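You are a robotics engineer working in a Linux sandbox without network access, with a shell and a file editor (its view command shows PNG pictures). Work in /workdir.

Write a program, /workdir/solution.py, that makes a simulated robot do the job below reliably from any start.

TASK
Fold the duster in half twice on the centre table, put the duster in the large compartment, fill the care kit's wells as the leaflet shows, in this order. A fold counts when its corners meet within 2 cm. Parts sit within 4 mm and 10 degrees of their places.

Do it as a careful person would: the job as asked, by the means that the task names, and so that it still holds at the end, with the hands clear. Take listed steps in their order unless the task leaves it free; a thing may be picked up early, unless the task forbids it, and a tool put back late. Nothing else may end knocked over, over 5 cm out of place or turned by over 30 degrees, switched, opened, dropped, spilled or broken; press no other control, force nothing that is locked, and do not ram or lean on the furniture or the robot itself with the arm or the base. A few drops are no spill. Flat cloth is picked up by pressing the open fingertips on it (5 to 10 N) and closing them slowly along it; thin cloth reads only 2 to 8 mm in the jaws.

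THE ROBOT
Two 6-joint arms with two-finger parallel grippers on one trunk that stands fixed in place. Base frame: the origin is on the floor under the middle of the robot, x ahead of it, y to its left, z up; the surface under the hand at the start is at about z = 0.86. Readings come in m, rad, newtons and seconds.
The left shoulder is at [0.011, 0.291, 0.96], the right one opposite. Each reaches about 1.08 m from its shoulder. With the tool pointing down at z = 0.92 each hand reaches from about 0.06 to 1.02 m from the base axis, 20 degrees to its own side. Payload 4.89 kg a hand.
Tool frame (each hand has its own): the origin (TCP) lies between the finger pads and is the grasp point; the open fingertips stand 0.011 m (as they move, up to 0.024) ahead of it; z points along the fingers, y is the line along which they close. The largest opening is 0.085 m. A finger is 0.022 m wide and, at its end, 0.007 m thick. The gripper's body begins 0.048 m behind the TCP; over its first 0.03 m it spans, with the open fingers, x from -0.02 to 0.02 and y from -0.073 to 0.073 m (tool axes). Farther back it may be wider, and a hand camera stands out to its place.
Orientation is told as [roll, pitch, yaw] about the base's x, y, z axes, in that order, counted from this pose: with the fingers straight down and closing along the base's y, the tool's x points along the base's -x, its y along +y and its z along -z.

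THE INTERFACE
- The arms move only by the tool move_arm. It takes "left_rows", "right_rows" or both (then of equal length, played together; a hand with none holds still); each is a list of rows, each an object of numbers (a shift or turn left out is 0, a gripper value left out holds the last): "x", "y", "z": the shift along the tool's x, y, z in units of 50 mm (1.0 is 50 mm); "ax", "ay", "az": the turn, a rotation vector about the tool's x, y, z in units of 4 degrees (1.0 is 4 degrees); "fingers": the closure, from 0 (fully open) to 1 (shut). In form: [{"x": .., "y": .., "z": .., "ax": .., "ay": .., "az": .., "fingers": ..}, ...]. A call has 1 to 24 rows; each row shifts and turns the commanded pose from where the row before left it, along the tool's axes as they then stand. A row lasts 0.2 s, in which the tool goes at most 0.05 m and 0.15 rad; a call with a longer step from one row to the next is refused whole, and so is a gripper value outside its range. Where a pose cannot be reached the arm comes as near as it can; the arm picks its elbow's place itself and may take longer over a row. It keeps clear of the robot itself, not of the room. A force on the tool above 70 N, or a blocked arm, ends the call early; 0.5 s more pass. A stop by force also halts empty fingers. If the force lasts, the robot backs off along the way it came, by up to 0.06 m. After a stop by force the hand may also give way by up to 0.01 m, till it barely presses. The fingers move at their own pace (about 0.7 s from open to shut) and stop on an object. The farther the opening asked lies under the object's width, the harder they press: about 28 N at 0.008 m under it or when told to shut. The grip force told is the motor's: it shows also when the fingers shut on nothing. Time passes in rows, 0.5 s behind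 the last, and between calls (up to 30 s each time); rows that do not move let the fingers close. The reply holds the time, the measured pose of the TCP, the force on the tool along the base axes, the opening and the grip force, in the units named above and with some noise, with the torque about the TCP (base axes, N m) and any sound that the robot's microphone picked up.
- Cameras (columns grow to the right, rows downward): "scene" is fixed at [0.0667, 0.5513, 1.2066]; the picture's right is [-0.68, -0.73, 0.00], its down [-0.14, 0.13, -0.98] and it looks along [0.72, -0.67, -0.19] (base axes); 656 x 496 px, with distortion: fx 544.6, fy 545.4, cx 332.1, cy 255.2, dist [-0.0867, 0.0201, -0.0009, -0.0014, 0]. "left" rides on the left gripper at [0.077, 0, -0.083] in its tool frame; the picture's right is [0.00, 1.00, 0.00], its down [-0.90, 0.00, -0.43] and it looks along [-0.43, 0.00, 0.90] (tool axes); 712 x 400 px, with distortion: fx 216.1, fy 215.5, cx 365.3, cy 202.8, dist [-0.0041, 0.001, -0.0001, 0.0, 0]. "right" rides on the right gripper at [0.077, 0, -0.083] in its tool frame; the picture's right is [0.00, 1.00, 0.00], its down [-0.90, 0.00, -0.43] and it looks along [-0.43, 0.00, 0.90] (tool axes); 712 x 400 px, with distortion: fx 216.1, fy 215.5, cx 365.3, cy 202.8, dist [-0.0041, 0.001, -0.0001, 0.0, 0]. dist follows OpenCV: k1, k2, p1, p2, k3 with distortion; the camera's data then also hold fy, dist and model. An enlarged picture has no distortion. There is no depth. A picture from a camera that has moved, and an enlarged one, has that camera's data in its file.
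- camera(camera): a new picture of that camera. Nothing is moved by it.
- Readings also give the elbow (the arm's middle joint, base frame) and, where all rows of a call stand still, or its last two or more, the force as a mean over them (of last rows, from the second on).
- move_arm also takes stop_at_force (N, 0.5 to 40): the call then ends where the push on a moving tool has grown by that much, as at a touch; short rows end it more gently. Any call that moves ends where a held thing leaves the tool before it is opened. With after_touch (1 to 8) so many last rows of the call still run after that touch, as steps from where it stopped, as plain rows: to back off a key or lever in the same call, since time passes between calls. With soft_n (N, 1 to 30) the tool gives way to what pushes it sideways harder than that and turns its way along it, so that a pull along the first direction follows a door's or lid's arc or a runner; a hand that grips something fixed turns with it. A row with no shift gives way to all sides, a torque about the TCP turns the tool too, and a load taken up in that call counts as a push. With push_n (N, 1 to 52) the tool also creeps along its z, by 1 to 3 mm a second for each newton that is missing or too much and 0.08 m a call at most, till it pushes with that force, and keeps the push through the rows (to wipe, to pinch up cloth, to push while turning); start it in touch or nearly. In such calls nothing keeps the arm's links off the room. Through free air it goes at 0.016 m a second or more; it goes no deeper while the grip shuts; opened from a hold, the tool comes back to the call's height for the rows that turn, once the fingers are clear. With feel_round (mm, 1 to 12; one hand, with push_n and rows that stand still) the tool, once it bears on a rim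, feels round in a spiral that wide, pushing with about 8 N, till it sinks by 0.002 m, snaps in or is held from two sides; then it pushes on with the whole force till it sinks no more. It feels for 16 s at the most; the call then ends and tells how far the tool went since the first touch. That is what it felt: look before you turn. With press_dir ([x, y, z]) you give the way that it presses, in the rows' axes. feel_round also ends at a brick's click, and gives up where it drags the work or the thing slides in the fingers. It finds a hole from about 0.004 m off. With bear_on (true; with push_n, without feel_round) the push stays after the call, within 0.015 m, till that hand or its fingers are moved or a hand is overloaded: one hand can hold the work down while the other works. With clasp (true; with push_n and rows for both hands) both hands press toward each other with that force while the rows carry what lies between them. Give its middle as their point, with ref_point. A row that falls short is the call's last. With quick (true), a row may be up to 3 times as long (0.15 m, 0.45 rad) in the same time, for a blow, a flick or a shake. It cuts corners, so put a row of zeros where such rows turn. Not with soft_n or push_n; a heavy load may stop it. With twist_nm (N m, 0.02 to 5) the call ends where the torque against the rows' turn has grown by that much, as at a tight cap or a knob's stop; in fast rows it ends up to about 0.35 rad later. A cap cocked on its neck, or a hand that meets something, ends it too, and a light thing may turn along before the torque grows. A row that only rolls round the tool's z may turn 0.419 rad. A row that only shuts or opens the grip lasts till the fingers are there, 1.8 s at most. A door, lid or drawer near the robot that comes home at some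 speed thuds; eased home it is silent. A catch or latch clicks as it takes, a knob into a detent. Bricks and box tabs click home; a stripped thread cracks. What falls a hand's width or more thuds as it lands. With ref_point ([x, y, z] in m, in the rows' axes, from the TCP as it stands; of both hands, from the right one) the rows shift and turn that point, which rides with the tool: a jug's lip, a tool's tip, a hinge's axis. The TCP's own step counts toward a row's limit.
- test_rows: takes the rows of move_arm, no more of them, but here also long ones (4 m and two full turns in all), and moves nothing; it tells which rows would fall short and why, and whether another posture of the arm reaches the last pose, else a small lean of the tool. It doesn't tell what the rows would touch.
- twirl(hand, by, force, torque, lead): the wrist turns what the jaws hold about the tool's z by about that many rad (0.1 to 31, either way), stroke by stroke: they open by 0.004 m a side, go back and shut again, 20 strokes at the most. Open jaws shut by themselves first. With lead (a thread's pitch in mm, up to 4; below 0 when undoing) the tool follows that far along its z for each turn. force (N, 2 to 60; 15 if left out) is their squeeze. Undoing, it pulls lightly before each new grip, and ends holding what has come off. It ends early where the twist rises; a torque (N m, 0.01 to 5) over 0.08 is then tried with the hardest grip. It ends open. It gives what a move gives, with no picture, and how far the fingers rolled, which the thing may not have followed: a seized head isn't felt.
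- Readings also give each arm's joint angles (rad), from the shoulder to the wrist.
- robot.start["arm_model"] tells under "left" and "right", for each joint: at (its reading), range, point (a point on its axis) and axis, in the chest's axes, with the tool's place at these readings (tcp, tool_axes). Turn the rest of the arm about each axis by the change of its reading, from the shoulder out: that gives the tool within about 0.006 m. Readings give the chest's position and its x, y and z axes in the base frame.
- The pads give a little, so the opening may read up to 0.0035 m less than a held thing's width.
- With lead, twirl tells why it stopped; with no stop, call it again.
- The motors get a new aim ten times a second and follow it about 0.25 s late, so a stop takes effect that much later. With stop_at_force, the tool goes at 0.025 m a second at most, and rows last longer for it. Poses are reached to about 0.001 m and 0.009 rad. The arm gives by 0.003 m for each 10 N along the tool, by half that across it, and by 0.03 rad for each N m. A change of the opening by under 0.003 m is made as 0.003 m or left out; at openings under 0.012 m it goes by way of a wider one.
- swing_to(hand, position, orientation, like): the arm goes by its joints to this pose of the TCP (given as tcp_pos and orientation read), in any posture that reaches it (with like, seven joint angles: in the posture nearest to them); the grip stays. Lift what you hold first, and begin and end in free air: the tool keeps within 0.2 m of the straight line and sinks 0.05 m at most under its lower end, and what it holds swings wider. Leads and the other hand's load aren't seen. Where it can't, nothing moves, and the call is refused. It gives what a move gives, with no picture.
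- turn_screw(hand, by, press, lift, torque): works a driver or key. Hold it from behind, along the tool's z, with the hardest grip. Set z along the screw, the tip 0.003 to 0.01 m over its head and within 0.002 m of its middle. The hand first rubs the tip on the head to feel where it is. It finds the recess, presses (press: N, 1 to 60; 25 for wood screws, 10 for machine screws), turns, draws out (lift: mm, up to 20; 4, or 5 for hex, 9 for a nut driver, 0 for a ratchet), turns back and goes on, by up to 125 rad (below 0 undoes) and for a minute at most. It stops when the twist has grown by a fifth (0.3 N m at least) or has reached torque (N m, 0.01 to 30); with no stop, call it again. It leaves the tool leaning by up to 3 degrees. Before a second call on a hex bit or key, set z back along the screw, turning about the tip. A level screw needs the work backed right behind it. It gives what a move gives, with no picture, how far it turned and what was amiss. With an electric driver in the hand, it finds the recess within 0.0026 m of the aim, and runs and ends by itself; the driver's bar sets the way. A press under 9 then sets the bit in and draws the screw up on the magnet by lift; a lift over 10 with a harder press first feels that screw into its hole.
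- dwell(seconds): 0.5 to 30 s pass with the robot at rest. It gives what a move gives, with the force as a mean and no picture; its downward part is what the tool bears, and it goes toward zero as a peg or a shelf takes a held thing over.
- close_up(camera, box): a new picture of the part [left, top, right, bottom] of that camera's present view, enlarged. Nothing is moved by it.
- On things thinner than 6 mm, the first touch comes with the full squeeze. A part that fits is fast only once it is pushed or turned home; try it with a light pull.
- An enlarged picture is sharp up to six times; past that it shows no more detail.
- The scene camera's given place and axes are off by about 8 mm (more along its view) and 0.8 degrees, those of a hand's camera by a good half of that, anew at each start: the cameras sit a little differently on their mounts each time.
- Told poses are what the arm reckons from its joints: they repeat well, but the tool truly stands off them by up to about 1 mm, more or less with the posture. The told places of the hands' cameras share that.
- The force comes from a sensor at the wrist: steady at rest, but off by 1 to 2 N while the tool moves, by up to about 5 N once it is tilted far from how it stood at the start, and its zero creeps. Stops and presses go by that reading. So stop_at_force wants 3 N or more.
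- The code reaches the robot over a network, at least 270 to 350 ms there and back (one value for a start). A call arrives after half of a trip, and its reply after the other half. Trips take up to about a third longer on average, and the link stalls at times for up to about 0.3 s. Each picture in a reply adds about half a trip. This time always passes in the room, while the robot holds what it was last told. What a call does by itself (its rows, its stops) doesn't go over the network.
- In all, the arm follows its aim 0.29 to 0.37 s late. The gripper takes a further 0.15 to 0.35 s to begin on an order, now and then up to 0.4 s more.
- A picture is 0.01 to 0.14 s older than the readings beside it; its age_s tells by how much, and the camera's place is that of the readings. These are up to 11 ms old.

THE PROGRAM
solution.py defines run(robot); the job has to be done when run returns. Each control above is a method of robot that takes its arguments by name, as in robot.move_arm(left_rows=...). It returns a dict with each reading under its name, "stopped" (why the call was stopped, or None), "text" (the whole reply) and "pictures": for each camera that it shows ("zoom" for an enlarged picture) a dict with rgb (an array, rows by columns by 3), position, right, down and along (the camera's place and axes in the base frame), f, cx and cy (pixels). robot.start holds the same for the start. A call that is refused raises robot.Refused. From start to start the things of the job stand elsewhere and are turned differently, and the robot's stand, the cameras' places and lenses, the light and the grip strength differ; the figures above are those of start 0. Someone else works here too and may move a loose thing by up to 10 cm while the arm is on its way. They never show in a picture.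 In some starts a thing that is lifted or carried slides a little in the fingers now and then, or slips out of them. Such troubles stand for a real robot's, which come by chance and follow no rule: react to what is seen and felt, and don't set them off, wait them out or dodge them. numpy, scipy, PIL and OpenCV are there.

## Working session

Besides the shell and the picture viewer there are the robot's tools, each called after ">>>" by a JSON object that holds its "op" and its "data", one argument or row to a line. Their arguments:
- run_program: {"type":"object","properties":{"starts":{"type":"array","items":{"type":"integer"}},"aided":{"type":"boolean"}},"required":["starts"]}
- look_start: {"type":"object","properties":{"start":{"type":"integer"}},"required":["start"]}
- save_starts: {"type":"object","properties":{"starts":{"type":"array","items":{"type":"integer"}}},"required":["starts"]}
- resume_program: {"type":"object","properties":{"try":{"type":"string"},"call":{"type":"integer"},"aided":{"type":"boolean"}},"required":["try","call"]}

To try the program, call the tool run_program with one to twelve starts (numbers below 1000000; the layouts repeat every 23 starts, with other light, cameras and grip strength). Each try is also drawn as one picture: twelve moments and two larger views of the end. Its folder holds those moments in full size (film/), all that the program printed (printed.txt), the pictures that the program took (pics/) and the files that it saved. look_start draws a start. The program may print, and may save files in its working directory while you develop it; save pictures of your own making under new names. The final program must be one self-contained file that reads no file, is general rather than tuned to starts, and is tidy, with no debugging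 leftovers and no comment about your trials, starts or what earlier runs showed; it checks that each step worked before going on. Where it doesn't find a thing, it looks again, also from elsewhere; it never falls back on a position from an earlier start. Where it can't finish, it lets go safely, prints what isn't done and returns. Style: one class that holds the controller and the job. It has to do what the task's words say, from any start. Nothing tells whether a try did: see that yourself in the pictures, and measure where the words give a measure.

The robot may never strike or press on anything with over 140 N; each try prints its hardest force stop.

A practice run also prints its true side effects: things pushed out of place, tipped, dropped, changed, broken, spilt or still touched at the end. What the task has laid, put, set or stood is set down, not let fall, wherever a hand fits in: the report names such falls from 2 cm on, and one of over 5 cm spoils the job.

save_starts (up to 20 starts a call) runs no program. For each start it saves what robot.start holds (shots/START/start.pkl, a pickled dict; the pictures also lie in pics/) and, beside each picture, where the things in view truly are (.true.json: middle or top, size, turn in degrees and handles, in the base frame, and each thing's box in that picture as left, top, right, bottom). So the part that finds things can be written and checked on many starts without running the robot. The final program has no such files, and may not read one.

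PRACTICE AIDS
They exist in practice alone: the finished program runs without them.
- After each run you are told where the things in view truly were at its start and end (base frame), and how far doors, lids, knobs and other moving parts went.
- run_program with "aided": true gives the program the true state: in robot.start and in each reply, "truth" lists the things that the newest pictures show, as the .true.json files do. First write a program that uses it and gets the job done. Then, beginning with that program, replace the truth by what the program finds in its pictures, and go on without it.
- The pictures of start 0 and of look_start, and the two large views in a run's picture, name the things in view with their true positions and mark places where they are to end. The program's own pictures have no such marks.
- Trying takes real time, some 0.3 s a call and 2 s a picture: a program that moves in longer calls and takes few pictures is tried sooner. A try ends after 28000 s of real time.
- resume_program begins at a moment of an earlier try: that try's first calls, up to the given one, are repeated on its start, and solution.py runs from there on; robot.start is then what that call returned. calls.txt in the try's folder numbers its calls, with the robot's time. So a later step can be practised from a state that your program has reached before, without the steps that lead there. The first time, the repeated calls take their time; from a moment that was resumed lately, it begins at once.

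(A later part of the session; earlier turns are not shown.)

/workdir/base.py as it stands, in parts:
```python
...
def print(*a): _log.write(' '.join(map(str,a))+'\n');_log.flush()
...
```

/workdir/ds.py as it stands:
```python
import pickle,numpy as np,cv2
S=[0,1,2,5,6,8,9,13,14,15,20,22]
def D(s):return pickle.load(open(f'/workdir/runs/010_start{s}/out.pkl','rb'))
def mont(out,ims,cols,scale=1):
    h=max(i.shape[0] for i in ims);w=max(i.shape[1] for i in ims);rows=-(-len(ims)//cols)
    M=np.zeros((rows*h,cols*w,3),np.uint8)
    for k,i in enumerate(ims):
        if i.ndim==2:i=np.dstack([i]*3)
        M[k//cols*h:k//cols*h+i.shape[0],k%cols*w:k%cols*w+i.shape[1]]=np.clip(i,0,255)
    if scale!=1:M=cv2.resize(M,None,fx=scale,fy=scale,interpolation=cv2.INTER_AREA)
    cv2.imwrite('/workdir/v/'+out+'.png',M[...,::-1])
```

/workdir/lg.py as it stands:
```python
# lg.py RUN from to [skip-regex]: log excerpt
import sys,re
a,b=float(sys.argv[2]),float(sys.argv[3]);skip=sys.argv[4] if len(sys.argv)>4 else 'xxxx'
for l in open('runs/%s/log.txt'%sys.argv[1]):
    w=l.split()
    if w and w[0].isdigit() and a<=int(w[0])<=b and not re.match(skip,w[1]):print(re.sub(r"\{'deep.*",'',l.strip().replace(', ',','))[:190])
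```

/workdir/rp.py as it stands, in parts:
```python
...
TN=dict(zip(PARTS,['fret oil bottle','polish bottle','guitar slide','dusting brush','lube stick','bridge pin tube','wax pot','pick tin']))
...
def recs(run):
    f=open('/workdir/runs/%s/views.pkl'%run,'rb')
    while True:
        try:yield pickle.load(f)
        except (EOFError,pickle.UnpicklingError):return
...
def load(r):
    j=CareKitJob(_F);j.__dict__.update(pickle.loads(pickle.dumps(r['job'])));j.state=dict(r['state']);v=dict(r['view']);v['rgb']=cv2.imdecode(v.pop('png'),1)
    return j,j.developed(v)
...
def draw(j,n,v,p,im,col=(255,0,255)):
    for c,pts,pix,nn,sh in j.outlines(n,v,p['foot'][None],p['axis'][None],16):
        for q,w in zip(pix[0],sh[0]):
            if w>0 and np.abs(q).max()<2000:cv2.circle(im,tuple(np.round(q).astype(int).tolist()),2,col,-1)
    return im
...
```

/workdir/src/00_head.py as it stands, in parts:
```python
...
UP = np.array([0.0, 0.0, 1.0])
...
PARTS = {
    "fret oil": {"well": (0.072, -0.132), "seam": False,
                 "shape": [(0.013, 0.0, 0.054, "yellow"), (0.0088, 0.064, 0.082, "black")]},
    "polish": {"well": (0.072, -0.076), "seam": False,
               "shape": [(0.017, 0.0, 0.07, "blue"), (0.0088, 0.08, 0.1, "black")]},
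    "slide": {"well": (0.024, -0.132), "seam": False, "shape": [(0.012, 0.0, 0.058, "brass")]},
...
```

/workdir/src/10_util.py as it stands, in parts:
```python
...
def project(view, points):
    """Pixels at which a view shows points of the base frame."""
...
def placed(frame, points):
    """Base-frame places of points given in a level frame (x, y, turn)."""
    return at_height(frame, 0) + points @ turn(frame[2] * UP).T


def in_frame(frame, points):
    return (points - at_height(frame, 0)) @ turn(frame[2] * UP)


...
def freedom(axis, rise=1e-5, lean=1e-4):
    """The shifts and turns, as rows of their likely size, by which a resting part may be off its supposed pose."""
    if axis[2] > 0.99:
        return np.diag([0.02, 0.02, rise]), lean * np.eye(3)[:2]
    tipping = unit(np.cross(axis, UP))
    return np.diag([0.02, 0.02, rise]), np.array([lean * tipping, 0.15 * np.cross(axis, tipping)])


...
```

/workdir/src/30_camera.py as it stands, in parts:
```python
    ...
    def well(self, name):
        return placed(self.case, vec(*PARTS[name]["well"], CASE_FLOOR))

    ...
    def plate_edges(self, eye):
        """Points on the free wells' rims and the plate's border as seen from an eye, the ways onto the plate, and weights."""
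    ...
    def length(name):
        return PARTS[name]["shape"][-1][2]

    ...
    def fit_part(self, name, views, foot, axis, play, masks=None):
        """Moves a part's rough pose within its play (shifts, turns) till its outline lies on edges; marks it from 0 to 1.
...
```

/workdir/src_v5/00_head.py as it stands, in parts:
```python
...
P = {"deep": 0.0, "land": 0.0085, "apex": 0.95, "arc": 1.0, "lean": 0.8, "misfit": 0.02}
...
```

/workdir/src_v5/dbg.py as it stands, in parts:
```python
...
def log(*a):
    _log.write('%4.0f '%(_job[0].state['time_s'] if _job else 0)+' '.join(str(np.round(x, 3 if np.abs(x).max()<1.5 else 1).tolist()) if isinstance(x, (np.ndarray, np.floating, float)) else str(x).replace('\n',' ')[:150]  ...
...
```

View /workdir/v/a.png

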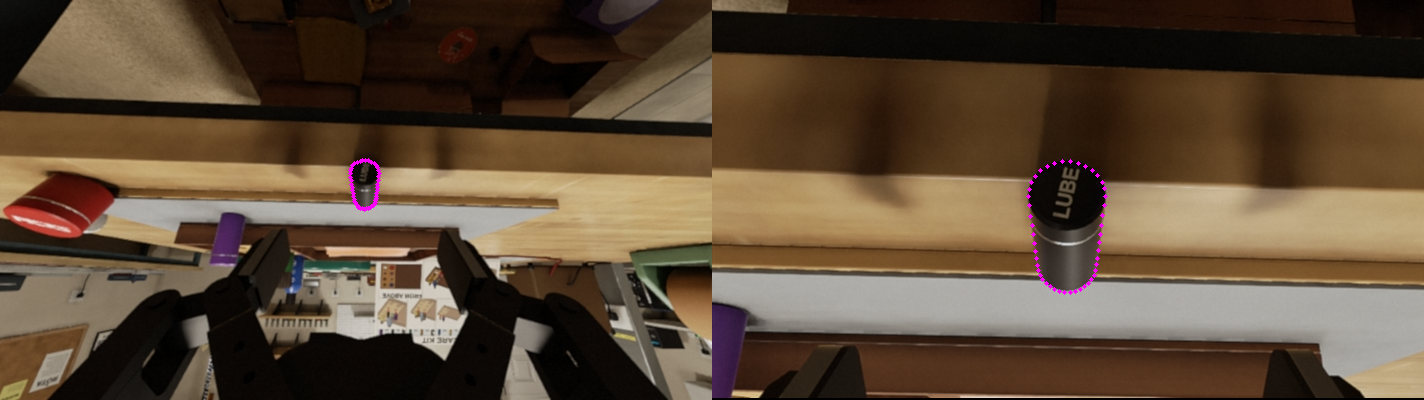

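```bash
cd /workdir; python3 lg.py 028_start58 504 1600 'sight|inhand|search (polish|pin|pick|brush|fret|wax|lube|slide) 5' | cut -c1-130 | head -90
```

```text
504 STOWED 0.26 (156,-233,27) (152,-236,20) (151,-234,19) (152,-234,16) | tips (182,-224,104) (168,-101,104) w [14.0,14.0] 0/0
513 stowed sizes [147.4,151.5] 0.251
517 spot 0.627 [0.828,-0.27,0.0]
527 sits fret oil 2 0.038 1.8 [2.2,0.9,0.1] 0.998
527 sits polish 2 0.012 1.9 [0.674,0.387,0.003] 1.0
527 sits slide 2 0.133 1.301 [0.523,-1.127,0.047] 0.998
527 sits brush 2 0.123 2.4 [1.036,-0.145,0.005] 1.0
527 sits lube stick 2 0.064 0.928 [0.145,-1.398,0.011] 1.0
527 sits pin tube 2 0.0 1.279 [0.301,-0.509,0.007] 1.0
527 sits wax pot 2 0.077 1.219 [-0.449,1.178,0.017] 0.999
527 sits pick tin 2 0.0 1.106 [-0.075,0.645,0.001] 1.0
540 search polish 5 [0.0,0.786] err [0.5,-1.0,2.0] tilt 0/0
540 search pin tube 5 [0.0,0.841] err [-0.1,-0.6,0.5] tilt 90/89
540 search pick tin 5 [0.0,0.848] err [-0.0,-0.7,0.9] tilt 0/3
540 search brush 5 [0.0,0.586] err [1.0,-2.1,-4.7] tilt 0/1
540 search fret oil 5 [0.0,0.674] err [0.3,0.0,0.4] tilt 0/0
540 search slide 5 [0.0,0.586] err [0.4,-1.5,1.5] tilt 0/3
540 search lube stick 5 [0.0,0.782] err [0.0,0.3,0.0] tilt 0/1
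540 search wax pot 5 [0.0,0.791] err [0.6,-0.8,1.1] tilt 91/91
558 approach fret oil True 0.07 lean 0.0 True 0.447 0.001 err [0.7,-0.1,0.0] tilt 0/0
593 lower [0.645,-0.42,0.004] [-0.1,0.7,1.4]
600 sits fret oil 1 0.728 0.867 [1.7,-1.0,0.0] 1.0
602 approach polish True 0.309 lean 0.0 True 0.503 0.002 err [2.0,-1.0,0.0] tilt 0/0
633 lower [0.326,0.61,-0.098] [-0.1,1.1,1.4]
640 sits polish 1 0.693 0.976 [0.379,0.682,-0.0] 1.0
643 approach slide True 0.175 lean 0.0 True 0.44 0.002 err [1.6,-0.1,-0.0] tilt 0/0
667 lower [0.249,0.023,0.1] [-0.6,0.7,0.7]
674 sits slide 1 0.872 0.687 [0.168,-0.387,0.0] 1.0
676 approach brush True 0.21 lean 0.0 True 0.44 0.001 err [-1.1,-0.7,-0.3] tilt 0/0
703 lower [-0.2,0.6,12.7] [-1.3,-0.2,0.6]
707 STOP stopped in row 3 (right hand): it sank and bears again,or is held from two sides; the commanded pose is now the measured 
707 feel [-0.37,-0.064,0.097]
708 lower [-0.37,-0.064,0.097] [-0.5,0.5,1.5]
715 sits brush 1 0.321 1.19 [3.2,-0.2,0.0] 1.0
718 approach lube stick True 0.183 lean 0.0 True 0.651 0.001 err [0.9,-0.3,-0.0] tilt 0/0
744 lower [0.592,0.116,0.0] [-0.3,0.4,2.0]
750 sits lube stick 1 0.57 0.674 [0.9,-0.096,-0.0] 1.0
754 approach pin tube False 0.588 lean 0.785 True 0.754 0.002 err [2.3,-0.4,-0.0] tilt 90/90
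775 lower [0.2,-0.1,-2.4] [-0.4,0.1,1.4]
782 approach pin tube True 0.186 lean 0.0 True 0.734 0.001 err [0.6,-1.0,-0.0] tilt 0/0
810 lower [-0.015,0.453,-0.502] [-0.6,0.1,1.1]
816 sits pin tube 1 0.716 0.674 [0.3,-0.036,0.0] 1.0
819 approach wax pot False 0.2 lean 0.785 True 0.578 0.002 err [2.3,-1.2,0.0] tilt 91/90
847 lower [0.132,-0.384,-1.288] [-0.7,-0.2,2.0]
854 approach wax pot True 0.471 lean 0.0 True 0.64 0.001 err [1.2,-0.1,-0.0] tilt 0/0
879 lower [0.695,0.91,-0.3] [-0.1,0.6,1.6]
885 sits wax pot 1 0.846 0.642 [0.127,0.63,0.0] 1.0
887 approach pick tin True 1.098 lean 0.0 True 0.947 0.002 err [1.7,-0.3,-0.0] tilt 0/0
912 lower [0.301,0.046,0.0] [-0.8,0.6,2.0]
918 sits pick tin 1 0.91 0.586 [-0.44,-0.217,-0.0] 1.0
922 spot 0.645 [0.828,-0.272,0.0]
931 sits fret oil 2 0.512 1.8 [6.6,-0.1,0.0] 1.0
931 sits polish 2 0.417 1.9 [3.4,-1.0,0.0] 1.0
931 sits slide 2 0.453 1.3 [5.7,0.9,0.1] 0.997
931 sits brush 2 0.319 2.5 [-6.6,7.7,0.7] 0.98
931 sits lube stick 2 0.441 0.976 [1.7,6.5,0.3] 0.985
931 sits pin tube 2 0.657 1.276 [2.4,1.9,0.0] 0.998
931 sits wax pot 2 0.942 1.215 [4.4,-0.5,0.0] 1.0
931 sits pick tin 2 0.84 1.154 [2.6,1.6,0.0] 0.997
944 search polish 5 [0.0]
944 search pin tube 5 [0.0]
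944 search brush 5 [0.0]
944 search fret oil 5 [0.0]
944 search lube stick 5 [0.0,0.327] err [0.6,-0.0,14.6] tilt 0/3
964 search polish 8 [0.0]
964 search pin tube 8 [0.0,0.563] err [1.8,-7.6,3.7] tilt 0/21
964 search brush 8 [0.0,0.429,0.329] err [4.2,-3.1,10.1] tilt 0/20
964 search fret oil 8 [0.0]
964 search lube stick 8 [0.0,0.468,0.424,0.374] err [90.1,52.7,17.1] tilt 0/1
1010 search polish 12 [0.0]
1010 search brush 12 [0.0,0.405] err [3.8,-2.4,10.5] tilt 0/21
1010 search fret oil 12 [0.0]
1010 search lube stick 12 [0.0,0.455] err [85.9,56.5,13.7] tilt 0/4
1055 inspected lube stick 0.455 0.393 err [87.1,60.7,7.2] tilt 0/41
1073 inspected pin tube 0.563 0.716 err [0.7,-6.2,2.3] tilt 0/17
1091 inspected brush 0.405 0.402 err [3.2,-7.0,7.6] tilt 0/21
1098 spot 0.633 [0.828,-0.272,0.0]
1107 sits fret oil 2 0.52 1.8 [3.4,0.1,0.0] 1.0
1107 sits polish 2 0.413 1.9 [0.1,-1.209,0.029] 0.999
1107 sits slide 2 0.459 1.204 [0.7,2.6,0.0] 0.998
1107 sits brush 2 0.394 2.4 [3.1,-3.9,0.1] 0.997
1107 sits lube stick 2 0.445 0.938 [-0.995,-0.223,0.011] 1.0
1107 sits pin tube 2 0.646 1.279 [-1.008,-0.607,0.008] 1.0
1107 sits wax pot 2 0.925 1.212 [-0.086,-0.51,0.011] 0.999
1107 sits pick tin 2 0.9 1.152 [-1.223,0.917,0.008] 1.0
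1119 search polish 5 [0.0]
1119 search brush 5 [0.0]
1119 search lube stick 5 [0.0,0.343] err [0.5,0.3,14.8] tilt 0/3
1136 search polish 8 [0.0]
1136 search brush 8 [0.0,0.39,0.367] err [3.9,-2.9,10.6] tilt 0/20
```

```bash
cd /workdir; python3 lg.py 028_start58 1136 1600 'sight|inhand|search' | cut -c1-130 | head -30;  python3 lg.py 028_start64 900 1600 'sight|inhand|search' | cut -c1-130 | head -70
```

```text
1220 inspected lube stick 0.517 0.411 err [102.4,65.4,0.2] tilt 0/88
1238 inspected brush 0.375 0.414 err [1.1,-3.1,12.8] tilt 0/21
1245 spot 0.65 [0.828,-0.272,0.0]
1256 sits fret oil 2 0.51 1.8 [3.0,-0.3,0.0] 1.0
1256 sits polish 2 0.426 1.9 [0.5,-1.6,0.0] 0.999
1256 sits slide 2 0.484 1.302 [1.7,1.0,0.1] 0.998
1256 sits brush 2 0.434 2.4 [4.4,-10.7,0.5] 0.985
1256 sits lube stick 2 0.519 0.94 [-0.755,0.204,0.014] 0.999
1256 sits pin tube 2 0.653 1.279 [-0.697,0.279,0.005] 1.0
1256 sits wax pot 2 0.927 1.212 [0.16,-0.908,0.015] 0.999
1256 sits pick tin 2 0.896 1.127 [-1.2,1.8,0.0] 0.997
1355 inspected brush 0.394 0.456 err [1.6,-5.2,5.4] tilt 0/16
1355 TROUBLE the polish was not found
1362 spot 0.65 [0.828,-0.272,0.0]
1371 sits fret oil 2 0.504 1.8 [2.7,-0.3,0.0] 1.0
1371 sits polish 2 0.426 1.9 [1.0,-2.2,0.0] 0.999
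1371 sits slide 2 0.551 1.295 [1.019,-1.306,0.021] 0.999
1371 sits brush 2 0.418 2.4 [4.4,-6.1,0.2] 0.994
1371 sits lube stick 2 0.566 0.935 [-0.7,-0.875,0.009] 1.0
1371 sits pin tube 2 0.64 1.28 [0.6,-2.8,0.0] 0.998
1371 sits wax pot 2 0.928 1.213 [0.151,-0.509,0.008] 1.0
1371 sits pick tin 2 0.892 1.127 [-1.0,1.9,0.1] 0.997
1471 inspected polish 0.319 0.416 err [3.9,-5.2,3.5] tilt 0/11
1490 inspected brush 0.378 0.389 err [1.5,-2.5,13.9] tilt 0/23
1495 approach polish True 0.471 lean 0.0 True 0.604 0.002 err [4.8,-5.0,3.5] tilt 0/11
906 sits lube stick 1 0.54 0.679 [0.753,0.107,-0.0] 1.0
909 moved? pick tin 0.139 0.787 err [-6.0,-31.6,0.0] tilt 0/0
909 approach pin tube True 0.175 lean 0.0 False 0.724 0.002 err [0.7,-0.7,0.0] tilt 0/0
914 spot 0.65 [0.778,-0.22,0.0]
924 sits fret oil 2 0.589 1.7 [1.488,-0.125,0.002] 1.0
924 sits polish 2 0.472 1.9 [0.778,-1.138,0.017] 1.0
924 sits slide 2 0.568 1.303 [1.226,0.226,0.002] 1.0
924 sits brush 2 0.424 2.3 [5.0,-10.4,0.7] 0.98
924 sits lube stick 2 0.517 0.985 [-0.06,-0.622,0.001] 1.0
924 sits pin tube 2 0.0 1.279 [-1.1,0.455,0.016] 0.999
924 sits wax pot 2 0.084 1.221 [-1.388,0.181,0.003] 1.0
924 sits pick tin 2 0.0 1.165 [-1.148,0.753,0.004] 1.0
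944 approach pin tube True 0.254 lean 0.0 True 0.764 0.002 err [0.7,-1.0,0.0] tilt 0/0
966 lower [-0.218,0.306,0.1] [-0.6,0.5,1.5]
973 sits pin tube 1 0.731 0.679 [-0.455,-0.376,-0.0] 1.0
976 approach wax pot True 0.476 lean 0.0 True 0.68 0.001 err [0.6,-0.6,0.0] tilt 0/0
1001 lower [-0.462,0.525,-0.099] [0.2,-0.1,1.3]
1007 sits wax pot 1 0.849 0.645 [-0.982,0.105,-0.0] 1.0
1009 approach pick tin True 1.107 lean 0.0 True 0.834 0.002 err [0.9,-0.7,-0.0] tilt 0/0
1037 lower [0.026,0.23,-0.1] [-0.3,0.4,1.4]
1044 sits pick tin 1 0.91 0.583 [-0.377,-1.049,-0.0] 1.0
1049 spot 0.697 [0.776,-0.222,0.0]
1058 sits fret oil 2 0.556 1.8 [6.8,-0.2,0.0] 1.0
1058 sits polish 2 0.452 1.9 [3.6,-1.8,0.0] 0.999
1058 sits slide 2 0.338 1.305 [3.8,-2.6,0.0] 1.0
1058 sits brush 2 0.356 2.4 [-8.7,11.3,1.3] 0.963
1058 sits lube stick 2 0.344 0.989 [3.3,3.1,0.1] 0.996
1058 sits pin tube 2 0.671 1.282 [3.6,-0.7,0.0] 1.0
1058 sits wax pot 2 0.929 1.222 [3.8,-0.5,0.0] 1.0
1058 sits pick tin 2 0.864 1.112 [4.6,-1.4,0.0] 0.999
1188 inspected brush 0.485 0.505 err [0.9,-4.4,4.9] tilt 0/15
1215 inspected brush 0.335 0.091 err [-256.1,-389.9,-55.7] tilt 0/93
1236 inspected fret oil 0.343 0.396 err [-0.1,-0.9,18.9] tilt 0/1
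1256 inspected lube stick 0.415 0.371 err [96.8,44.6,14.1] tilt 0/5
1275 inspected lube stick 0.372 0.378 err [90.9,61.0,7.4] tilt 0/41
1294 inspected lube stick 0.347 0.618 err [-0.4,-0.4,-0.9] tilt 0/1
1298 approach fret oil True 0.422 lean 0.0 True 0.456 0.0 err [0.3,-0.9,18.9] tilt 0/1
1322 REGRIP fret oil 0.032
1337 lower [0.8,-0.5,3.1] [-0.9,1.1,0.9]
1344 approach fret oil True 0.317 lean 0.0 True 0.726 0.007 err [0.8,-0.9,0.0] tilt 0/0
1346 approach fret oil True 0.317 lean 0.0 True 0.74 0.0 err [0.6,-0.9,0.0] tilt 0/0
1377 lower [-0.192,-0.344,0.099] [-1.0,0.3,1.5]
1385 sits fret oil 1 0.756 0.875 [-0.084,-1.451,0.0] 1.0
1390 spot 0.681 [0.776,-0.222,0.0]
1400 sits fret oil 2 0.574 1.8 [0.524,0.001,-0.0] 1.0
1400 sits polish 2 0.476 1.9 [1.338,-0.704,0.019] 1.0
1400 sits slide 2 0.492 1.303 [-0.5,-1.9,0.1] 0.998
1400 sits brush 2 0.397 2.4 [0.99,0.479,0.003] 1.0
1400 sits lube stick 2 0.473 1.01 [-1.012,1.05,0.029] 0.999
1400 sits pin tube 2 0.725 1.282 [1.0,-1.9,0.0] 0.999
1400 sits wax pot 2 0.922 1.222 [-0.298,-0.431,0.003] 1.0
1400 sits pick tin 2 0.838 1.164 [1.059,-1.071,0.019] 0.999
1456 inspected brush 0.514 0.508 err [0.6,-5.3,4.6] tilt 0/15
1485 inspected brush 0.422 0.136 err [-250.5,-397.9,-61.7] tilt 0/98
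1492 approach brush True 0.693 lean 0.0 True 0.691 0.011 err [4.1,-4.4,4.6] tilt 0/20
1495 approach brush True 0.556 lean 0.0 True 0.593 0.006 err [4.4,-2.4,4.6] tilt 0/21
1498 approach brush True 0.294 lean 0.0 True 0.609 0.001 err [4.7,-2.8,4.6] tilt 0/21
```

```bash
cd /workdir; cat > tmp/a.py <<'E'
from rp import *
ims=[]
for r in recs('028_start58'):
    if 915<r['t']<932:
        j,v=load(r)
        print(r['t'],r['by'],j.case,[ (t['name'],t['centre']) for t in r['truth'] if 'case' in t['name'] or 'kit' in t['name'] or 'oil' in t['name']], j.well('fret oil'))
        im=v['rgb'].copy()
        for n in j.seated:draw(j,n,v,j.parts[n],im)
        pts=j.plate_edges(in_frame(j.case,v['position']))[0]
        for q in project(v,placed(j.case,pts)):cv2.circle(im,tuple(np.round(q).astype(int).tolist()),1,(0,255,0),-1)
        ims.append(im)
mont('a',ims,2,1)
E
PYTHONPATH=.:$PYTHONPATH python3 tmp/a.py
```

```text
918.1 ['check_seat', 'move_part', 'fill_wells'] [ 0.82938034 -0.27055804  0.0046277 ] [('fret oil bottle', [0.902, -0.402, 0.916]), ('care kit case', [0.829, -0.27, 0.883])] [ 0.90199042 -0.40222344  0.875     ]
922.3 ['look', 'look_for_case', 'check_case'] [ 8.30085330e-01 -2.70719580e-01 -5.04034905e-04] [('fret oil bottle', [0.902, -0.402, 0.916]), ('care kit case', [0.829, -0.27, 0.883])] [ 0.90201879 -0.40275585  0.875     ]
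927.0 ['look', 'check_case', 'survey'] [ 0.82493923 -0.27010243 -0.00111393] [('fret oil bottle', [0.902, -0.402, 0.916]), ('care kit case', [0.829, -0.27, 0.883])] [ 0.89679215 -0.40218255  0.875     ]
931.4 ['look', 'check_case', 'survey'] [ 0.82493923 -0.27010243 -0.00111393] [('fret oil bottle', [0.902, -0.402, 0.916]), ('care kit case', [0.829, -0.27, 0.883])] [ 0.89679215 -0.40218255  0.875     ]
```

View /workdir/v/a.png

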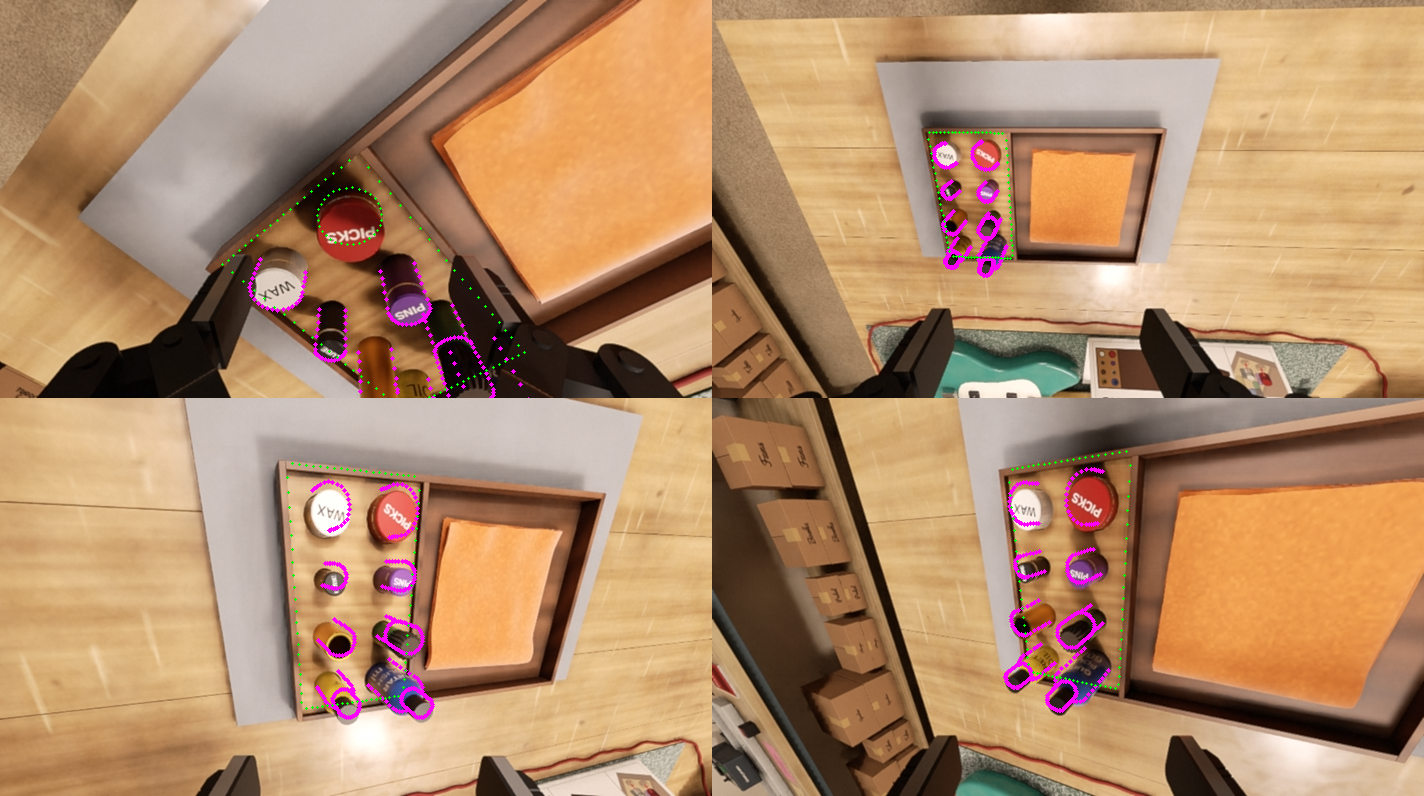

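```bash
cd /workdir; cat > t22.py <<'E'
# seat checks: sunk vs raised hypothesis on the check_case views
from rp import *
import multiprocessing as mp
def one(run):
    out=[];pair=[];last=None
    for r in recs(run):
        if 'check_case' in r['by'] and 'look_for_case' in r['by']:last=r;pair=[]
        elif 'check_case' in r['by']:
            pair.append(r)
            if len(pair)==2 and len(last['job']['seated'])>0:
                j,_=load(last);views=[load(p)[1] for p in pair]
                T={t['name']:t for p in pair+[last] for t in p['truth'] or []}
                tc=T.get('care kit case')
                if tc is None or np.linalg.norm(j.case[:2]-tc['centre'][:2])>.003:continue
                for n in PARTS:
                    t=T.get(TN[n]);true=t is not None and np.linalg.norm(j.well(n)+UP*j.length(n)/2-t['centre'])<.005
                    a,b=(j.fit_part(n,views,j.well(n)+h*UP,UP,freedom(UP)) for h in (0,.015))
                    out.append((run,r['t'],n,true,n in j.seated,a['mark'],b['mark'],np.linalg.norm(a['foot']-j.well(n))*1000))
    return out
if __name__=='__main__':
    runs=[p.split('/')[-1] for p in sorted(glob.glob('runs/02[789]_start*')+glob.glob('runs/03*_start*'))]
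    with mp.Pool(8) as P:R=sum(P.map(one,runs),[])
    for n in PARTS:
        for true in (True,False):
            X=np.array([r[5:] for r in R if r[2]==n and r[3]==true])
            if len(X):print('%-10s %-5s n%3d mark %.2f/%.2f/%.2f sunk-raised %.2f/%.2f off %.1f/%.1f'%(n,true,len(X),X[:,0].min(),np.median(X[:,0]),X[:,0].max(),(X[:,0]-X[:,1]).min(),np.median(X[:,0]-X[:,1]),np.median(X[:,2]),X[:,2].max()))
E
nproc; time OMP_NUM_THREADS=1 python3 t22.py
```

```text
2
fret oil   True  n 35 mark 0.43/0.54/0.66 sunk-raised 0.16/0.26 off 1.0/3.1
polish     True  n 34 mark 0.35/0.46/0.62 sunk-raised 0.20/0.30 off 1.0/2.4
polish     False n  1 mark 0.04/0.04/0.04 sunk-raised 0.03/0.03 off 1.6/1.6
slide      True  n 30 mark 0.32/0.53/0.78 sunk-raised 0.03/0.18 off 1.0/2.0
slide      False n  5 mark 0.10/0.13/0.24 sunk-raised -0.05/-0.01 off 1.4/3.1
brush      True  n 30 mark 0.35/0.41/0.48 sunk-raised 0.07/0.16 off 1.6/4.0
brush      False n  5 mark 0.11/0.14/0.16 sunk-raised 0.01/0.06 off 2.1/2.8
lube stick True  n 23 mark 0.30/0.53/0.61 sunk-raised 0.07/0.23 off 1.0/2.6
lube stick False n 12 mark 0.04/0.12/0.14 sunk-raised -0.22/-0.17 off 1.1/3.4
pin tube   True  n 23 mark 0.62/0.69/0.76 sunk-raised 0.41/0.46 off 0.9/2.6
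pin tube   False n 12 mark 0.00/0.00/0.00 sunk-raised 0.00/0.00 off 0.9/1.5
wax pot    True  n 22 mark 0.89/0.92/0.96 sunk-raised 0.51/0.59 off 1.0/2.7
wax pot    False n 13 mark 0.02/0.05/0.11 sunk-raised -0.11/-0.02 off 1.0/1.8
pick tin   True  n 22 mark 0.81/0.86/0.94 sunk-raised 0.51/0.56 off 1.4/2.3
pick tin   False n 13 mark 0.00/0.00/0.00 sunk-raised -0.03/0.00 off 0.6/1.0
real	0m11.089s
user	0m18.701s
sys	0m1.485s
```

```bash
cd /workdir; python3 lg.py 028_start54 130 940 'sight|inhand|search|pinched|under|clamped|down|free|out|apex|hang' | cut -c1-170 | head -80
```

```text
132 lower [0.272,-0.427,0.215] [-0.8,-2.1,1.8]
139 approach polish False 0.186 lean 0.785 True 0.583 0.003 err [4.0,1.1,0.0] tilt 0/0
170 lower [0.3,-0.1,2.5] [-1.0,-1.9,1.4]
179 SEEN 0 0.22 0.22 (138,172,1) (213,262,1) (235,361,1) (114,220,4) | tips (-103,-409,285) (152,201,378) w [85.3,85.3] 0/0
179 SPREAD tips False 0.037 0.146 (-1,1) c0:22 c2:78 span 148 [[154.2,188.3],[161.0,336.1]]
235 SEEN 0 0.33 0.32 (292,32,19) (168,178,7) (369,302,1) (204,274,1) | tips (-102,-412,286) (156,202,377) w [84.8,85.3] 0/0
235 SPREAD edge False 0.145 0.246 (-1,-1) c2:20 c1:18 span 199 [[348.7,300.3],[186.0,184.6]]
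279 SEEN 0 0.75 0.72 (49,-9,18) (318,33,20) (286,271,1) (74,279,1) | tips (-105,-410,284) (155,200,378) w [85.3,85.3] 0/0
279 side 0 8.3 6.6 true-seen [[[7,0,18]],[[11,2,1]]]
279 SLIDE 0 0.069 [-75.6,59.3]
295 SLID 0.7 (-12,45,-19) (244,74,21) (206,319,1) (1,336,1) | tips (-102,-411,287) (154,200,375) w [85.3,85.3] 0/0
295 juts 8.9 [-9.7,-12.5] [50.7,331.6]
298 SEEN 0 0.70 0.7 (-12,45,-19) (244,74,21) (206,319,1) (1,336,1) | tips (-102,-411,287) (154,200,377) w [85.3,85.3] 0/0
298 side 0 9.2 12.1 true-seen [[[-3,-6,-19]],[[14,4,1]]]
298 SPREAD tips False 0.046 0.039 (1,-1) c2:20 c0:93 span 262 [[205.5,299.0],[77.6,69.7]]
350 SEEN 0 0.62 0.59 (228,6,4) (246,153,4) (288,388,7) (112,252,1) | tips (-103,-409,285) (153,202,377) w [85.3,85.3] 0/0
350 SPREAD edge False 0.342 0.026 (1,-1) c0:18 c3:16 span 246 [[234.9,23.1],[126.9,245.2]]
393 SEEN 0 0.99 0.95 (312,41,18) (34,42,3) (33,338,8) (311,322,15) | tips (-103,-410,285) (154,200,380) w [85.3,85.3] 0/0
393 side 0 3.4 -2.1 true-seen [[[0,-1,3]],[[4,0,8]]]
393 SLIDE 0 -0.013 [-54.4,0.7]
408 SLID 0.92 (262,42,18) (-13,45,-13) (-20,338,-4) (258,326,15) | tips (-103,-410,285) (156,200,377) w [85.3,85.3] 0/0
408 juts 3.0 [-7.3,-11.7] [44.2,339.5]
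412 SEEN 0 0.95 0.92 (262,42,18) (-13,45,-13) (-20,338,-4) (258,326,15) | tips (-103,-410,285) (156,200,377) w [85.3,85.3] 0/0
412 side 0 2.9 -2.4 true-seen [[[-6,1,-13]],[[-8,-1,-4]]]
412 SLIDE 0 -0.015 [34.6,-0.1]
426 SEEN 0 0.92 0.9 (267,41,18) (-9,54,0) (6,338,7) (260,327,15) | tips (-103,-410,285) (154,201,378) w [85.3,85.3] 0/0
426 side 0 8.7 5.8 true-seen [[[-3,4,0]],[[3,0,7]]]
426 SLIDE 0 0.033 [-21.7,-3.3]
440 SLID 0.93 (267,41,18) (-12,43,-10) (-16,334,2) (260,327,15) | tips (-103,-410,285) (155,200,378) w [85.3,85.3] 0/0
440 juts 3.7 [-5.1,-10.9] [41.3,336.2]
444 SEEN 0 0.95 0.93 (267,41,18) (-12,43,-10) (-16,334,2) (260,327,15) | tips (-103,-410,285) (155,200,378) w [85.3,85.3] 0/0
444 side 0 3.7 -1.8 true-seen [[[-7,2,-10]],[[-5,-2,2]]]
444 SLIDE 0 -0.019 [33.0,2.4]
459 SEEN 0 0.90 0.87 (267,41,18) (2,52,4) (9,336,9) (260,327,15) | tips (-103,-410,285) (155,200,378) w [85.3,85.3] 0/0
459 SPREAD edge False 0.296 0.016 (1,-1) c2:18 c1:19 span 256 [[21.6,322.4],[15.8,66.0]]
506 SEEN 0 1.00 0.96 (38,16,1) (317,41,18) (312,325,12) (27,313,1) | tips (-100,-410,287) (153,200,378) w [84.8,85.3] 0/0
506 side 0 5.3 -5.5 true-seen [[[1,0,1]],[[7,-1,1]]]
506 SLIDE 0 -0.054 [-51.1,25.5]
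521 SLID 0.95 (-12,45,-15) (259,48,18) (274,334,12) (-3,341,-13) | tips (-101,-410,287) (155,200,377) w [84.8,85.3] 0/0
521 juts 4.0 [-11.2,-7.0] [45.5,341.9]
525 SEEN 0 0.97 0.95 (-12,45,-15) (259,48,18) (274,334,12) (-3,341,-13) | tips (-101,-410,287) (155,200,378) w [84.8,85.3] 0/0
525 side 0 3.6 -3.2 true-seen [[[-2,0,-15]],[[4,0,-13]]]
525 SLIDE 0 0.013 [33.6,0.4]
541 SEEN 0 0.90 0.88 (7,50,2) (260,48,18) (275,335,12) (9,334,1) | tips (-101,-410,287) (154,199,378) w [84.8,85.3] 0/0
541 side 0 4.1 2.9 true-seen [[[0,3,2]],[[4,-3,1]]]
541 SLIDE 0 -0.009 [-28.9,-3.3]
555 SLID 0.95 (-10,43,-13) (260,48,18) (273,335,12) (-5,336,-13) | tips (-101,-410,287) (154,199,377) w [84.8,85.3] 0/0
555 juts 3.0 [-7.0,-7.1] [42.0,337.5]
558 SEEN 0 0.97 0.95 (-10,43,-13) (260,48,18) (273,335,12) (-5,336,-13) | tips (-102,-411,287) (154,199,377) w [84.8,85.3] 0/0
558 side 0 3.3 -2.0 true-seen [[[-2,1,-13]],[[2,-1,-13]]]
558 SLIDE 0 0.003 [32.5,3.1]
573 SEEN 0 0.90 0.87 (11,49,2) (260,48,18) (276,335,12) (13,335,1) | tips (-102,-411,287) (153,199,378) w [84.8,85.3] 0/0
573 SPREAD edge False 0.33 0.016 (1,-1) c0:17 c3:15 span 260 [[23.0,62.3],[22.7,322.8]]
620 SEEN 0 1.01 0.99 (312,47,19) (31,45,1) (32,341,8) (310,335,16) | tips (-101,-411,285) (154,201,377) w [85.3,85.3] 0/0
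620 side 0 3.9 -4.9 true-seen [[[1,0,1]],[[5,-2,8]]]
620 SLIDE 0 -0.01 [-51.7,-1.2]
635 SLID 0.94 (265,47,18) (-8,41,-13) (-16,337,-9) (259,336,16) | tips (-101,-411,285) (154,200,378) w [85.3,85.3] 0/0
635 juts 2.7 [-6.4,-10.5] [41.5,339.5]
638 SEEN 0 0.97 0.94 (265,47,18) (-8,41,-13) (-16,337,-9) (259,336,16) | tips (-101,-411,285) (154,200,378) w [85.3,85.3] 0/0
638 side 0 2.7 -5.0 true-seen [[[-2,0,-13]],[[-5,-2,-9]]]
638 SLIDE 0 -0.014 [33.4,2.5]
652 SEEN 0 0.92 0.89 (268,46,18) (7,48,2) (-1,333,9) (261,336,16) | tips (-101,-411,285) (152,200,378) w [85.3,85.3] 0/0
652 side 0 8.4 2.2 true-seen [[[-2,2,2]],[[1,-4,9]]]
652 SLIDE 0 -0.036 [-26.2,-3.9]
667 SLID 0.94 (268,46,18) (-8,41,-13) (-15,336,-5) (260,336,16) | tips (-101,-411,285) (152,202,375) w [85.3,85.3] 0/0
667 juts 5.0 [-5.6,-8.3] [41.7,338.5]
670 SEEN 0 0.97 0.94 (268,46,18) (-8,41,-13) (-15,336,-5) (260,336,16) | tips (-101,-411,285) (155,199,378) w [85.3,85.3] 0/0
670 side 0 5.1 -3.8 true-seen [[[-3,-1,-13]],[[-8,-2,-5]]]
670 SLIDE 0 -0.005 [31.4,2.8]
685 SEEN 0 0.92 0.89 (269,46,18) (5,48,2) (2,334,9) (261,336,16) | tips (-101,-411,285) (152,199,378) w [85.3,85.3] 0/0
685 SPREAD edge False 0.27 0.117 (-1,-1) c0:14 c1:20 span 238 [[260.0,57.2],[21.2,60.2]]
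728 BROKEN ile "solution.py",line 2022,in fold_and_stow     raise Trouble("the duster would not lie right") <run_path>.Trouble: the duster would not lie right
744 SEEN 0 1.00 0.98 (305,317,6) (313,42,11) (29,14,8) (12,302,12) | tips (-101,-411,286) (155,201,379) w [85.3,84.8] 0/0
744 side 0 4.3 -1.7 true-seen [[[4,0,8]],[[5,-6,12]]]
744 SLIDE 0 -0.061 [-38.9,27.1]
760 SLID 0.97 (276,332,6) (268,51,11) (-20,47,6) (-17,333,12) | tips (-103,-411,286) (154,201,377) w [85.3,84.8] 0/0
760 juts 3.4 [-22.2,-19.7] [46.2,340.5]
760 CLAMP 0.115 (1,-1) [0.93,0.79]
792 trailing 5.2 -5.1 [14.3,2.5] true-seen [[[4,6,8]],[[5,-3,1]]]
803 FOLDED
```

```bash
cd /workdir; cat > tmp/a.py <<'E'
import glob,re,numpy as np
for d in sorted(glob.glob('runs/028_start*')):
    L=open(d+'/log.txt').read().split('\n');out=[]
    for i,l in enumerate(L):
        if ' juts ' in l:
            sl=[x for x in L[:i] if ' SLIDE ' in x][-1].split()
            C=np.array([list(map(int,m)) for m in re.findall(r'\((-?\d+),(-?\d+),(-?\d+)\)',L[i-1].split('|')[0])])
            a=eval(re.findall(r'\[.*?\]',l)[0]);near=C[C[:,0]<20];near=near[np.argsort(near[:,1])]
            if sl[2]=='0':out.append('seen %s true %s'%(np.round(a).astype(int).tolist(),[(c[0],c[2]) for c in near.tolist()]))
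    print(d[-2:],' | '.join(out).replace(', ',','))
E
python3 tmp/a.py; python3 lg.py 028_start54 744 1500 'sight|inhand|search|sits' | cut -c1-200 | grep -v -E ' (lower|spot) ' | head -60
```

```text
47 seen [-16,-20] true [(-19,-16),(-18,7)]
49 seen [-15,-21] true [(-19,-8),(-17,5)]
51 seen [-16,-11] true [(-20,-4),(-7,0)]
52 seen [-13,-21] true [(-19,-10),(-16,7)]
53 seen [-17,-17] true [(-17,4),(-10,10)]
54 seen [-10,-12] true [(-12,-19),(1,1)] | seen [-7,-12] true [(-13,-13),(-20,-4)] | seen [-5,-11] true [(-12,-10),(-16,2)] | seen [-11,-7] true [(-12,-15),(-3,-13)] | seen [-7,-7] true [(-10,-13),(-5,-13)] | seen [-6,-10] true [(-8,-13),(-16,-9)] | seen [-6,-8] true [(-8,-13),(-15,-5)] | seen [-22,-20] true [(-20,6),(-17,12)]
58 seen [-19,-20] true [(-17,-2),(-15,7)]
61 seen [-19,-17] true [(-19,2),(-19,-6)]
62 seen [-16,-18] true [(-16,-15),(-16,3)]
63 seen [-15,-14] true [(-16,-7),(-15,-12)]
64 seen [-13,-20] true [(-13,-8),(-19,3)]
67 seen [-14,-11] true [(-15,-8),(-13,-7)]
744 SEEN 0 1.00 0.98 (305,317,6) (313,42,11) (29,14,8) (12,302,12) | tips (-101,-411,286) (155,201,379) w [85.3,84.8] 0/0
744 side 0 4.3 -1.7 true-seen [[[4,0,8]],[[5,-6,12]]]
744 SLIDE 0 -0.061 [-38.9,27.1]
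760 SLID 0.97 (276,332,6) (268,51,11) (-20,47,6) (-17,333,12) | tips (-103,-411,286) (154,201,377) w [85.3,84.8] 0/0
760 juts 3.4 [-22.2,-19.7] [46.2,340.5]
760 CLAMP 0.115 (1,-1) [0.93,0.79]
769 under 0.98 (276,332,6) (268,51,11) (-15,46,18) (-6,322,30) | tips (20,60,23) (21,329,19) w [62.4,61.9] 0/0
773 clamped 0.98 (268,339,6) (267,52,11) (-18,46,14) (-13,317,20) | tips (-3,59,3) (-4,326,3) w [2.9,10.4] 12/32
788 out 0.93 (9,334,1) (19,43,8) (276,43,47) (281,317,46) | tips (277,59,31) (277,324,28) w [2.1,9.9] 9/32
792 apex 0.58 (7,334,1) (19,43,8) (162,46,133) (166,316,134) | tips (162,59,114) (162,324,115) w [2.1,9.9] 9/31
792 trailing 5.2 -5.1 [14.3,2.5] true-seen [[[4,6,8]],[[5,-3,1]]]
797 down 0.5 (6,333,1) (19,43,4) (27,43,25) (17,312,29) | tips (40,56,11) (27,320,13) w [2.1,10.4] 9/32
803 free 0.5 (6,334,1) (19,43,6) (19,40,18) (5,323,19) | tips (20,55,79) (7,319,82) w [14.0,14.3] 0/0
803 FOLDED
809 SEEN 1 0.52 0.5 (6,334,1) (19,43,6) (19,40,18) (5,323,19) | tips (-104,-410,284) (153,200,378) w [85.3,85.3] 0/0
809 sizes [152.3,302.5]
809 side 1 5.6 -146.2 true-seen [[[4,5,6],[4,2,18]],[[6,-2,1],[5,-13,19]]]
809 side 1 5.4 1.5 true-seen [[[5,-3,1],[4,-14,19]],[]]
809 SLIDE 1 1.5 [43.7,-72.0]
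830 SLID 0.49 (-11,52,-10) (274,57,7) (277,57,18) (-6,50,18) | tips (-104,-410,284) (152,200,378) w [85.3,85.3] 0/0
830 juts 3.4 [-13.5,-18.2] [46.6,197.0]
830 CLAMP 0.098 (-1,1) [0.93,0.93]
839 under 0.5 (-10,52,13) (274,57,7) (277,57,18) (6,54,31) | tips (19,63,22) (19,181,23) w [62.4,62.4] 0/0
842 clamped 0.49 (-17,53,10) (273,57,7) (276,56,18) (-15,50,10) | tips (-4,61,1) (-4,183,2) w [3.6,2.3] 10/36
858 out 0.45 (277,50,46) (19,53,11) (15,48,1) (279,48,42) | tips (279,59,30) (278,180,30) w [2.9,2.3] 7/36
861 apex 0.29 (160,51,135) (19,53,11) (15,48,1) (161,48,131) | tips (161,59,119) (163,181,118) w [2.9,2.3] 8/36
861 trailing 3.2 -0.169 [13.4,10.7] true-seen [[[5,7,11],[1,2,1]],[]]
867 down 0.26 (22,54,23) (16,52,5) (14,47,1) (25,51,22) | tips (34,62,13) (34,184,13) w [2.9,2.3] 7/37
872 free 0.26 (15,53,8) (17,51,8) (14,47,1) (24,52,22) | tips (15,59,81) (15,187,82) w [14.0,14.3] 0/0
872 FOLDED
878 SEEN 2 0.26 0.26 (15,53,8) (17,51,8) (14,47,1) (24,52,22) | tips (-104,-409,285) (155,202,377) w [85.3,84.8] 0/0
878 sizes [153.0,155.7]
878 side 2 3.5 0.085 true-seen [[[2,7,8],[4,5,8],[1,1,1],[11,6,22]],[]]
878 SLIDE 2 -0.032 [-33.4,-3.7]
892 SLID 0.26 (-16,49,1) (-15,48,-1) (-13,45,-11) (-10,48,17) | tips (-104,-409,285) (152,201,378) w [85.3,84.8] 0/0
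892 juts 5.1 [-18.6,-20.4] [43.6,195.8]
899 CLAMP 0.112 (-1,1) [0.93,0.93]
909 under 0.26 (-15,50,16) (-13,48,15) (-14,44,9) (-5,50,26) | tips (18,60,21) (19,179,23) w [61.9,61.9] 0/0
912 clamped 0.26 (-19,50,15) (-18,48,13) (-17,44,11) (-17,48,14) | tips (-5,57,4) (-3,181,5) w [5.2,4.4] 23/36
912 STOW [-1.0,-0.005,0.0] 0.6
921 hang 0.06 (287,-228,216) (286,-231,215) (285,-234,215) (288,-231,215) | tips (287,-223,199) (289,-100,203) w [3.9,3.9] 36/37
927 down 0.22 (168,-228,46) (169,-231,45) (168,-234,44) (170,-231,46) | tips (179,-224,32) (181,-101,33) w [3.9,3.9] 37/36
927 leans [0.655,0.525]
932 STOWED 0.26 (155,-230,23) (152,-232,21) (147,-234,16) (161,-232,32) | tips (164,-221,103) (171,-95,105) w [14.0,14.0] 0/0
941 stowed sizes [148.1,152.9] 0.249
986 approach fret oil True 0.056 lean 0.0 True 0.544 0.001 err [1.1,-0.1,0.0] tilt 0/0
1026 approach polish True 0.316 lean 0.0 True 0.626 0.001 err [1.6,-0.4,0.0] tilt 0/0
1062 approach slide True 0.17 lean 0.0 True 0.302 0.0 err [-0.4,-0.7,0.0] tilt 0/0
1075 STOP stopped in row 8 (right hand): the held thing left the tool; the commanded pose is now the measured one [] [(0.595,0.04),(0.527,0.2)]
1075 TROUBLE the arm was stopped: stopped in row 8 (right hand): the held thing left the tool; the commanded pose is now the measured one
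1131 inspected slide 0.643 0.745 err [0.3,-0.4,-0.1] tilt 89/94
1141 approach slide False 0.548 lean 1.6 True 0.85 0.0 err [-0.7,-0.2,-0.1] tilt 89/94
1164 STOP stopped in row 8 (right hand): the held thing left the tool; the commanded pose is now the measured one [] [(0.663,-0.06),(0.527,0.2)]
1164 TROUBLE the arm was stopped: stopped in row 8 (right hand): the held thing left the tool; the commanded pose is now the measured one
1231 inspected slide 0.686 0.685 err [1.4,-0.5,0.4] tilt 90/90
1236 approach slide False 0.854 lean 0.908 True 0.57 0.001 err [2.3,-0.2,0.4] tilt 90/90
1269 approach slide True 0.24 lean 0.0 True 0.77 0.001 err [1.2,0.2,-0.0] tilt 0/0
1308 approach brush True 0.184 lean 0.0 True 0.571 0.0 err [0.1,-0.1,-0.3] tilt 0/0
1346 STOP stopped in row 3 (right hand): it sank and bears again,or is held from two sides; the commanded pose is now the measured one [] [(0.683,0.04),(0.527,0.2)]
1346 feel [0.321,-1.141,0.002]
```

```bash
cd /workdir; for r in 026 027 028; do for d in runs/${r}_start*; do echo -n "${d: -2}: "; grep ' clamped ' $d/log.txt | sed -E 's/.* w (\[[^]]*\]).*/\1/' | tr -d ' ' | tr '\n' ' '; echo -n '| '; done; echo; done; python3 lg.py 028_start54 1346 1500 'sight|inhand|search|sits' | cut -c1-160 | tail -8
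```

```text
21: [4.5,4.5] | 
46: [2.0,2.0] [3.2,2.9] [5.6,4.3] [2.0,2.0] [3.2,2.9] [5.6,4.3] [2.0,2.3] [2.9,2.9] [5.2,4.3] | 47: [2.0,2.7] | 48: [2.0,1.7] [3.1,2.5] [4.8,4.5] | 50: [1.6,1.6] [2.7,2.4] [4.0,4.0] | 55: [2.0,1.6] [3.1,3.5] [5.5,4.3] | 56: [2.0,2.0] [2.3,2.3] [4.3,4.3] | 57: [1.5,1.9] [2.7,2.3] [4.6,4.2] | 59: [2.0,1.7] [2.7,2.4] [4.4,4.4] | 60: [2.1,2.1] [3.1,3.1] [4.7,4.7] | 65: [1.5,1.5] [2.3,2.3] [4.6,4.2] | 66: [2.6,3.5] [2.6,2.6] [3.8,3.8] | 68: [2.0,2.8] [2.8,2.4] [4.1,4.1] | 
47: [2.7,2.0] [2.7,3.6] [4.8,4.4] | 49: [1.9,1.9] [2.9,2.9] [4.3,4.3] | 51: [2.1,1.7] [2.3,2.7] [5.3,4.0] | 52: [1.8,2.1] [2.4,2.4] [4.6,3.8] | 53: [2.0,1.5] [2.9,2.4] [4.8,4.0] | 54: [2.9,10.4] [3.6,2.3] [5.2,4.4] | 58: [2.1,1.6] [2.3,2.8] [3.9,3.9] | 61: [2.5,1.5] [2.8,2.5] [4.7,4.3] | 62: [2.0,2.0] [3.2,2.9] [5.2,4.8] | 63: [2.5,2.1] [3.2,2.9] [4.7,4.4] | 64: [2.0,2.0] [2.9,2.9] [5.9,4.3] | 67: [2.0,1.6] [2.8,2.8] [4.0,4.0] | 
1381 lower [-0.259,-0.128,-0.2] [1.0,1.0,1.6]
1390 approach pin tube True 0.192 lean 0.0 True 0.615 0.002 err [1.6,0.2,-0.0] tilt 0/0
1413 lower [0.5,0.1,2.5] [0.0,1.0,2.4]
1422 approach wax pot True 0.463 lean 0.0 True 0.698 0.001 err [1.2,-0.3,0.0] tilt 0/0
1445 lower [-0.246,0.592,0.001] [0.5,0.7,0.7]
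1456 approach pick tin False 0.412 lean 0.785 True 0.943 0.0 err [1.1,-0.8,-0.0] tilt 90/90
1488 lower [-0.503,0.106,1.293] [0.0,-1.3,3.9]
1494 approach pick tin True 1.109 lean 0.0 True 0.772 0.002 err [1.8,-0.4,-0.0] tilt 0/0
```

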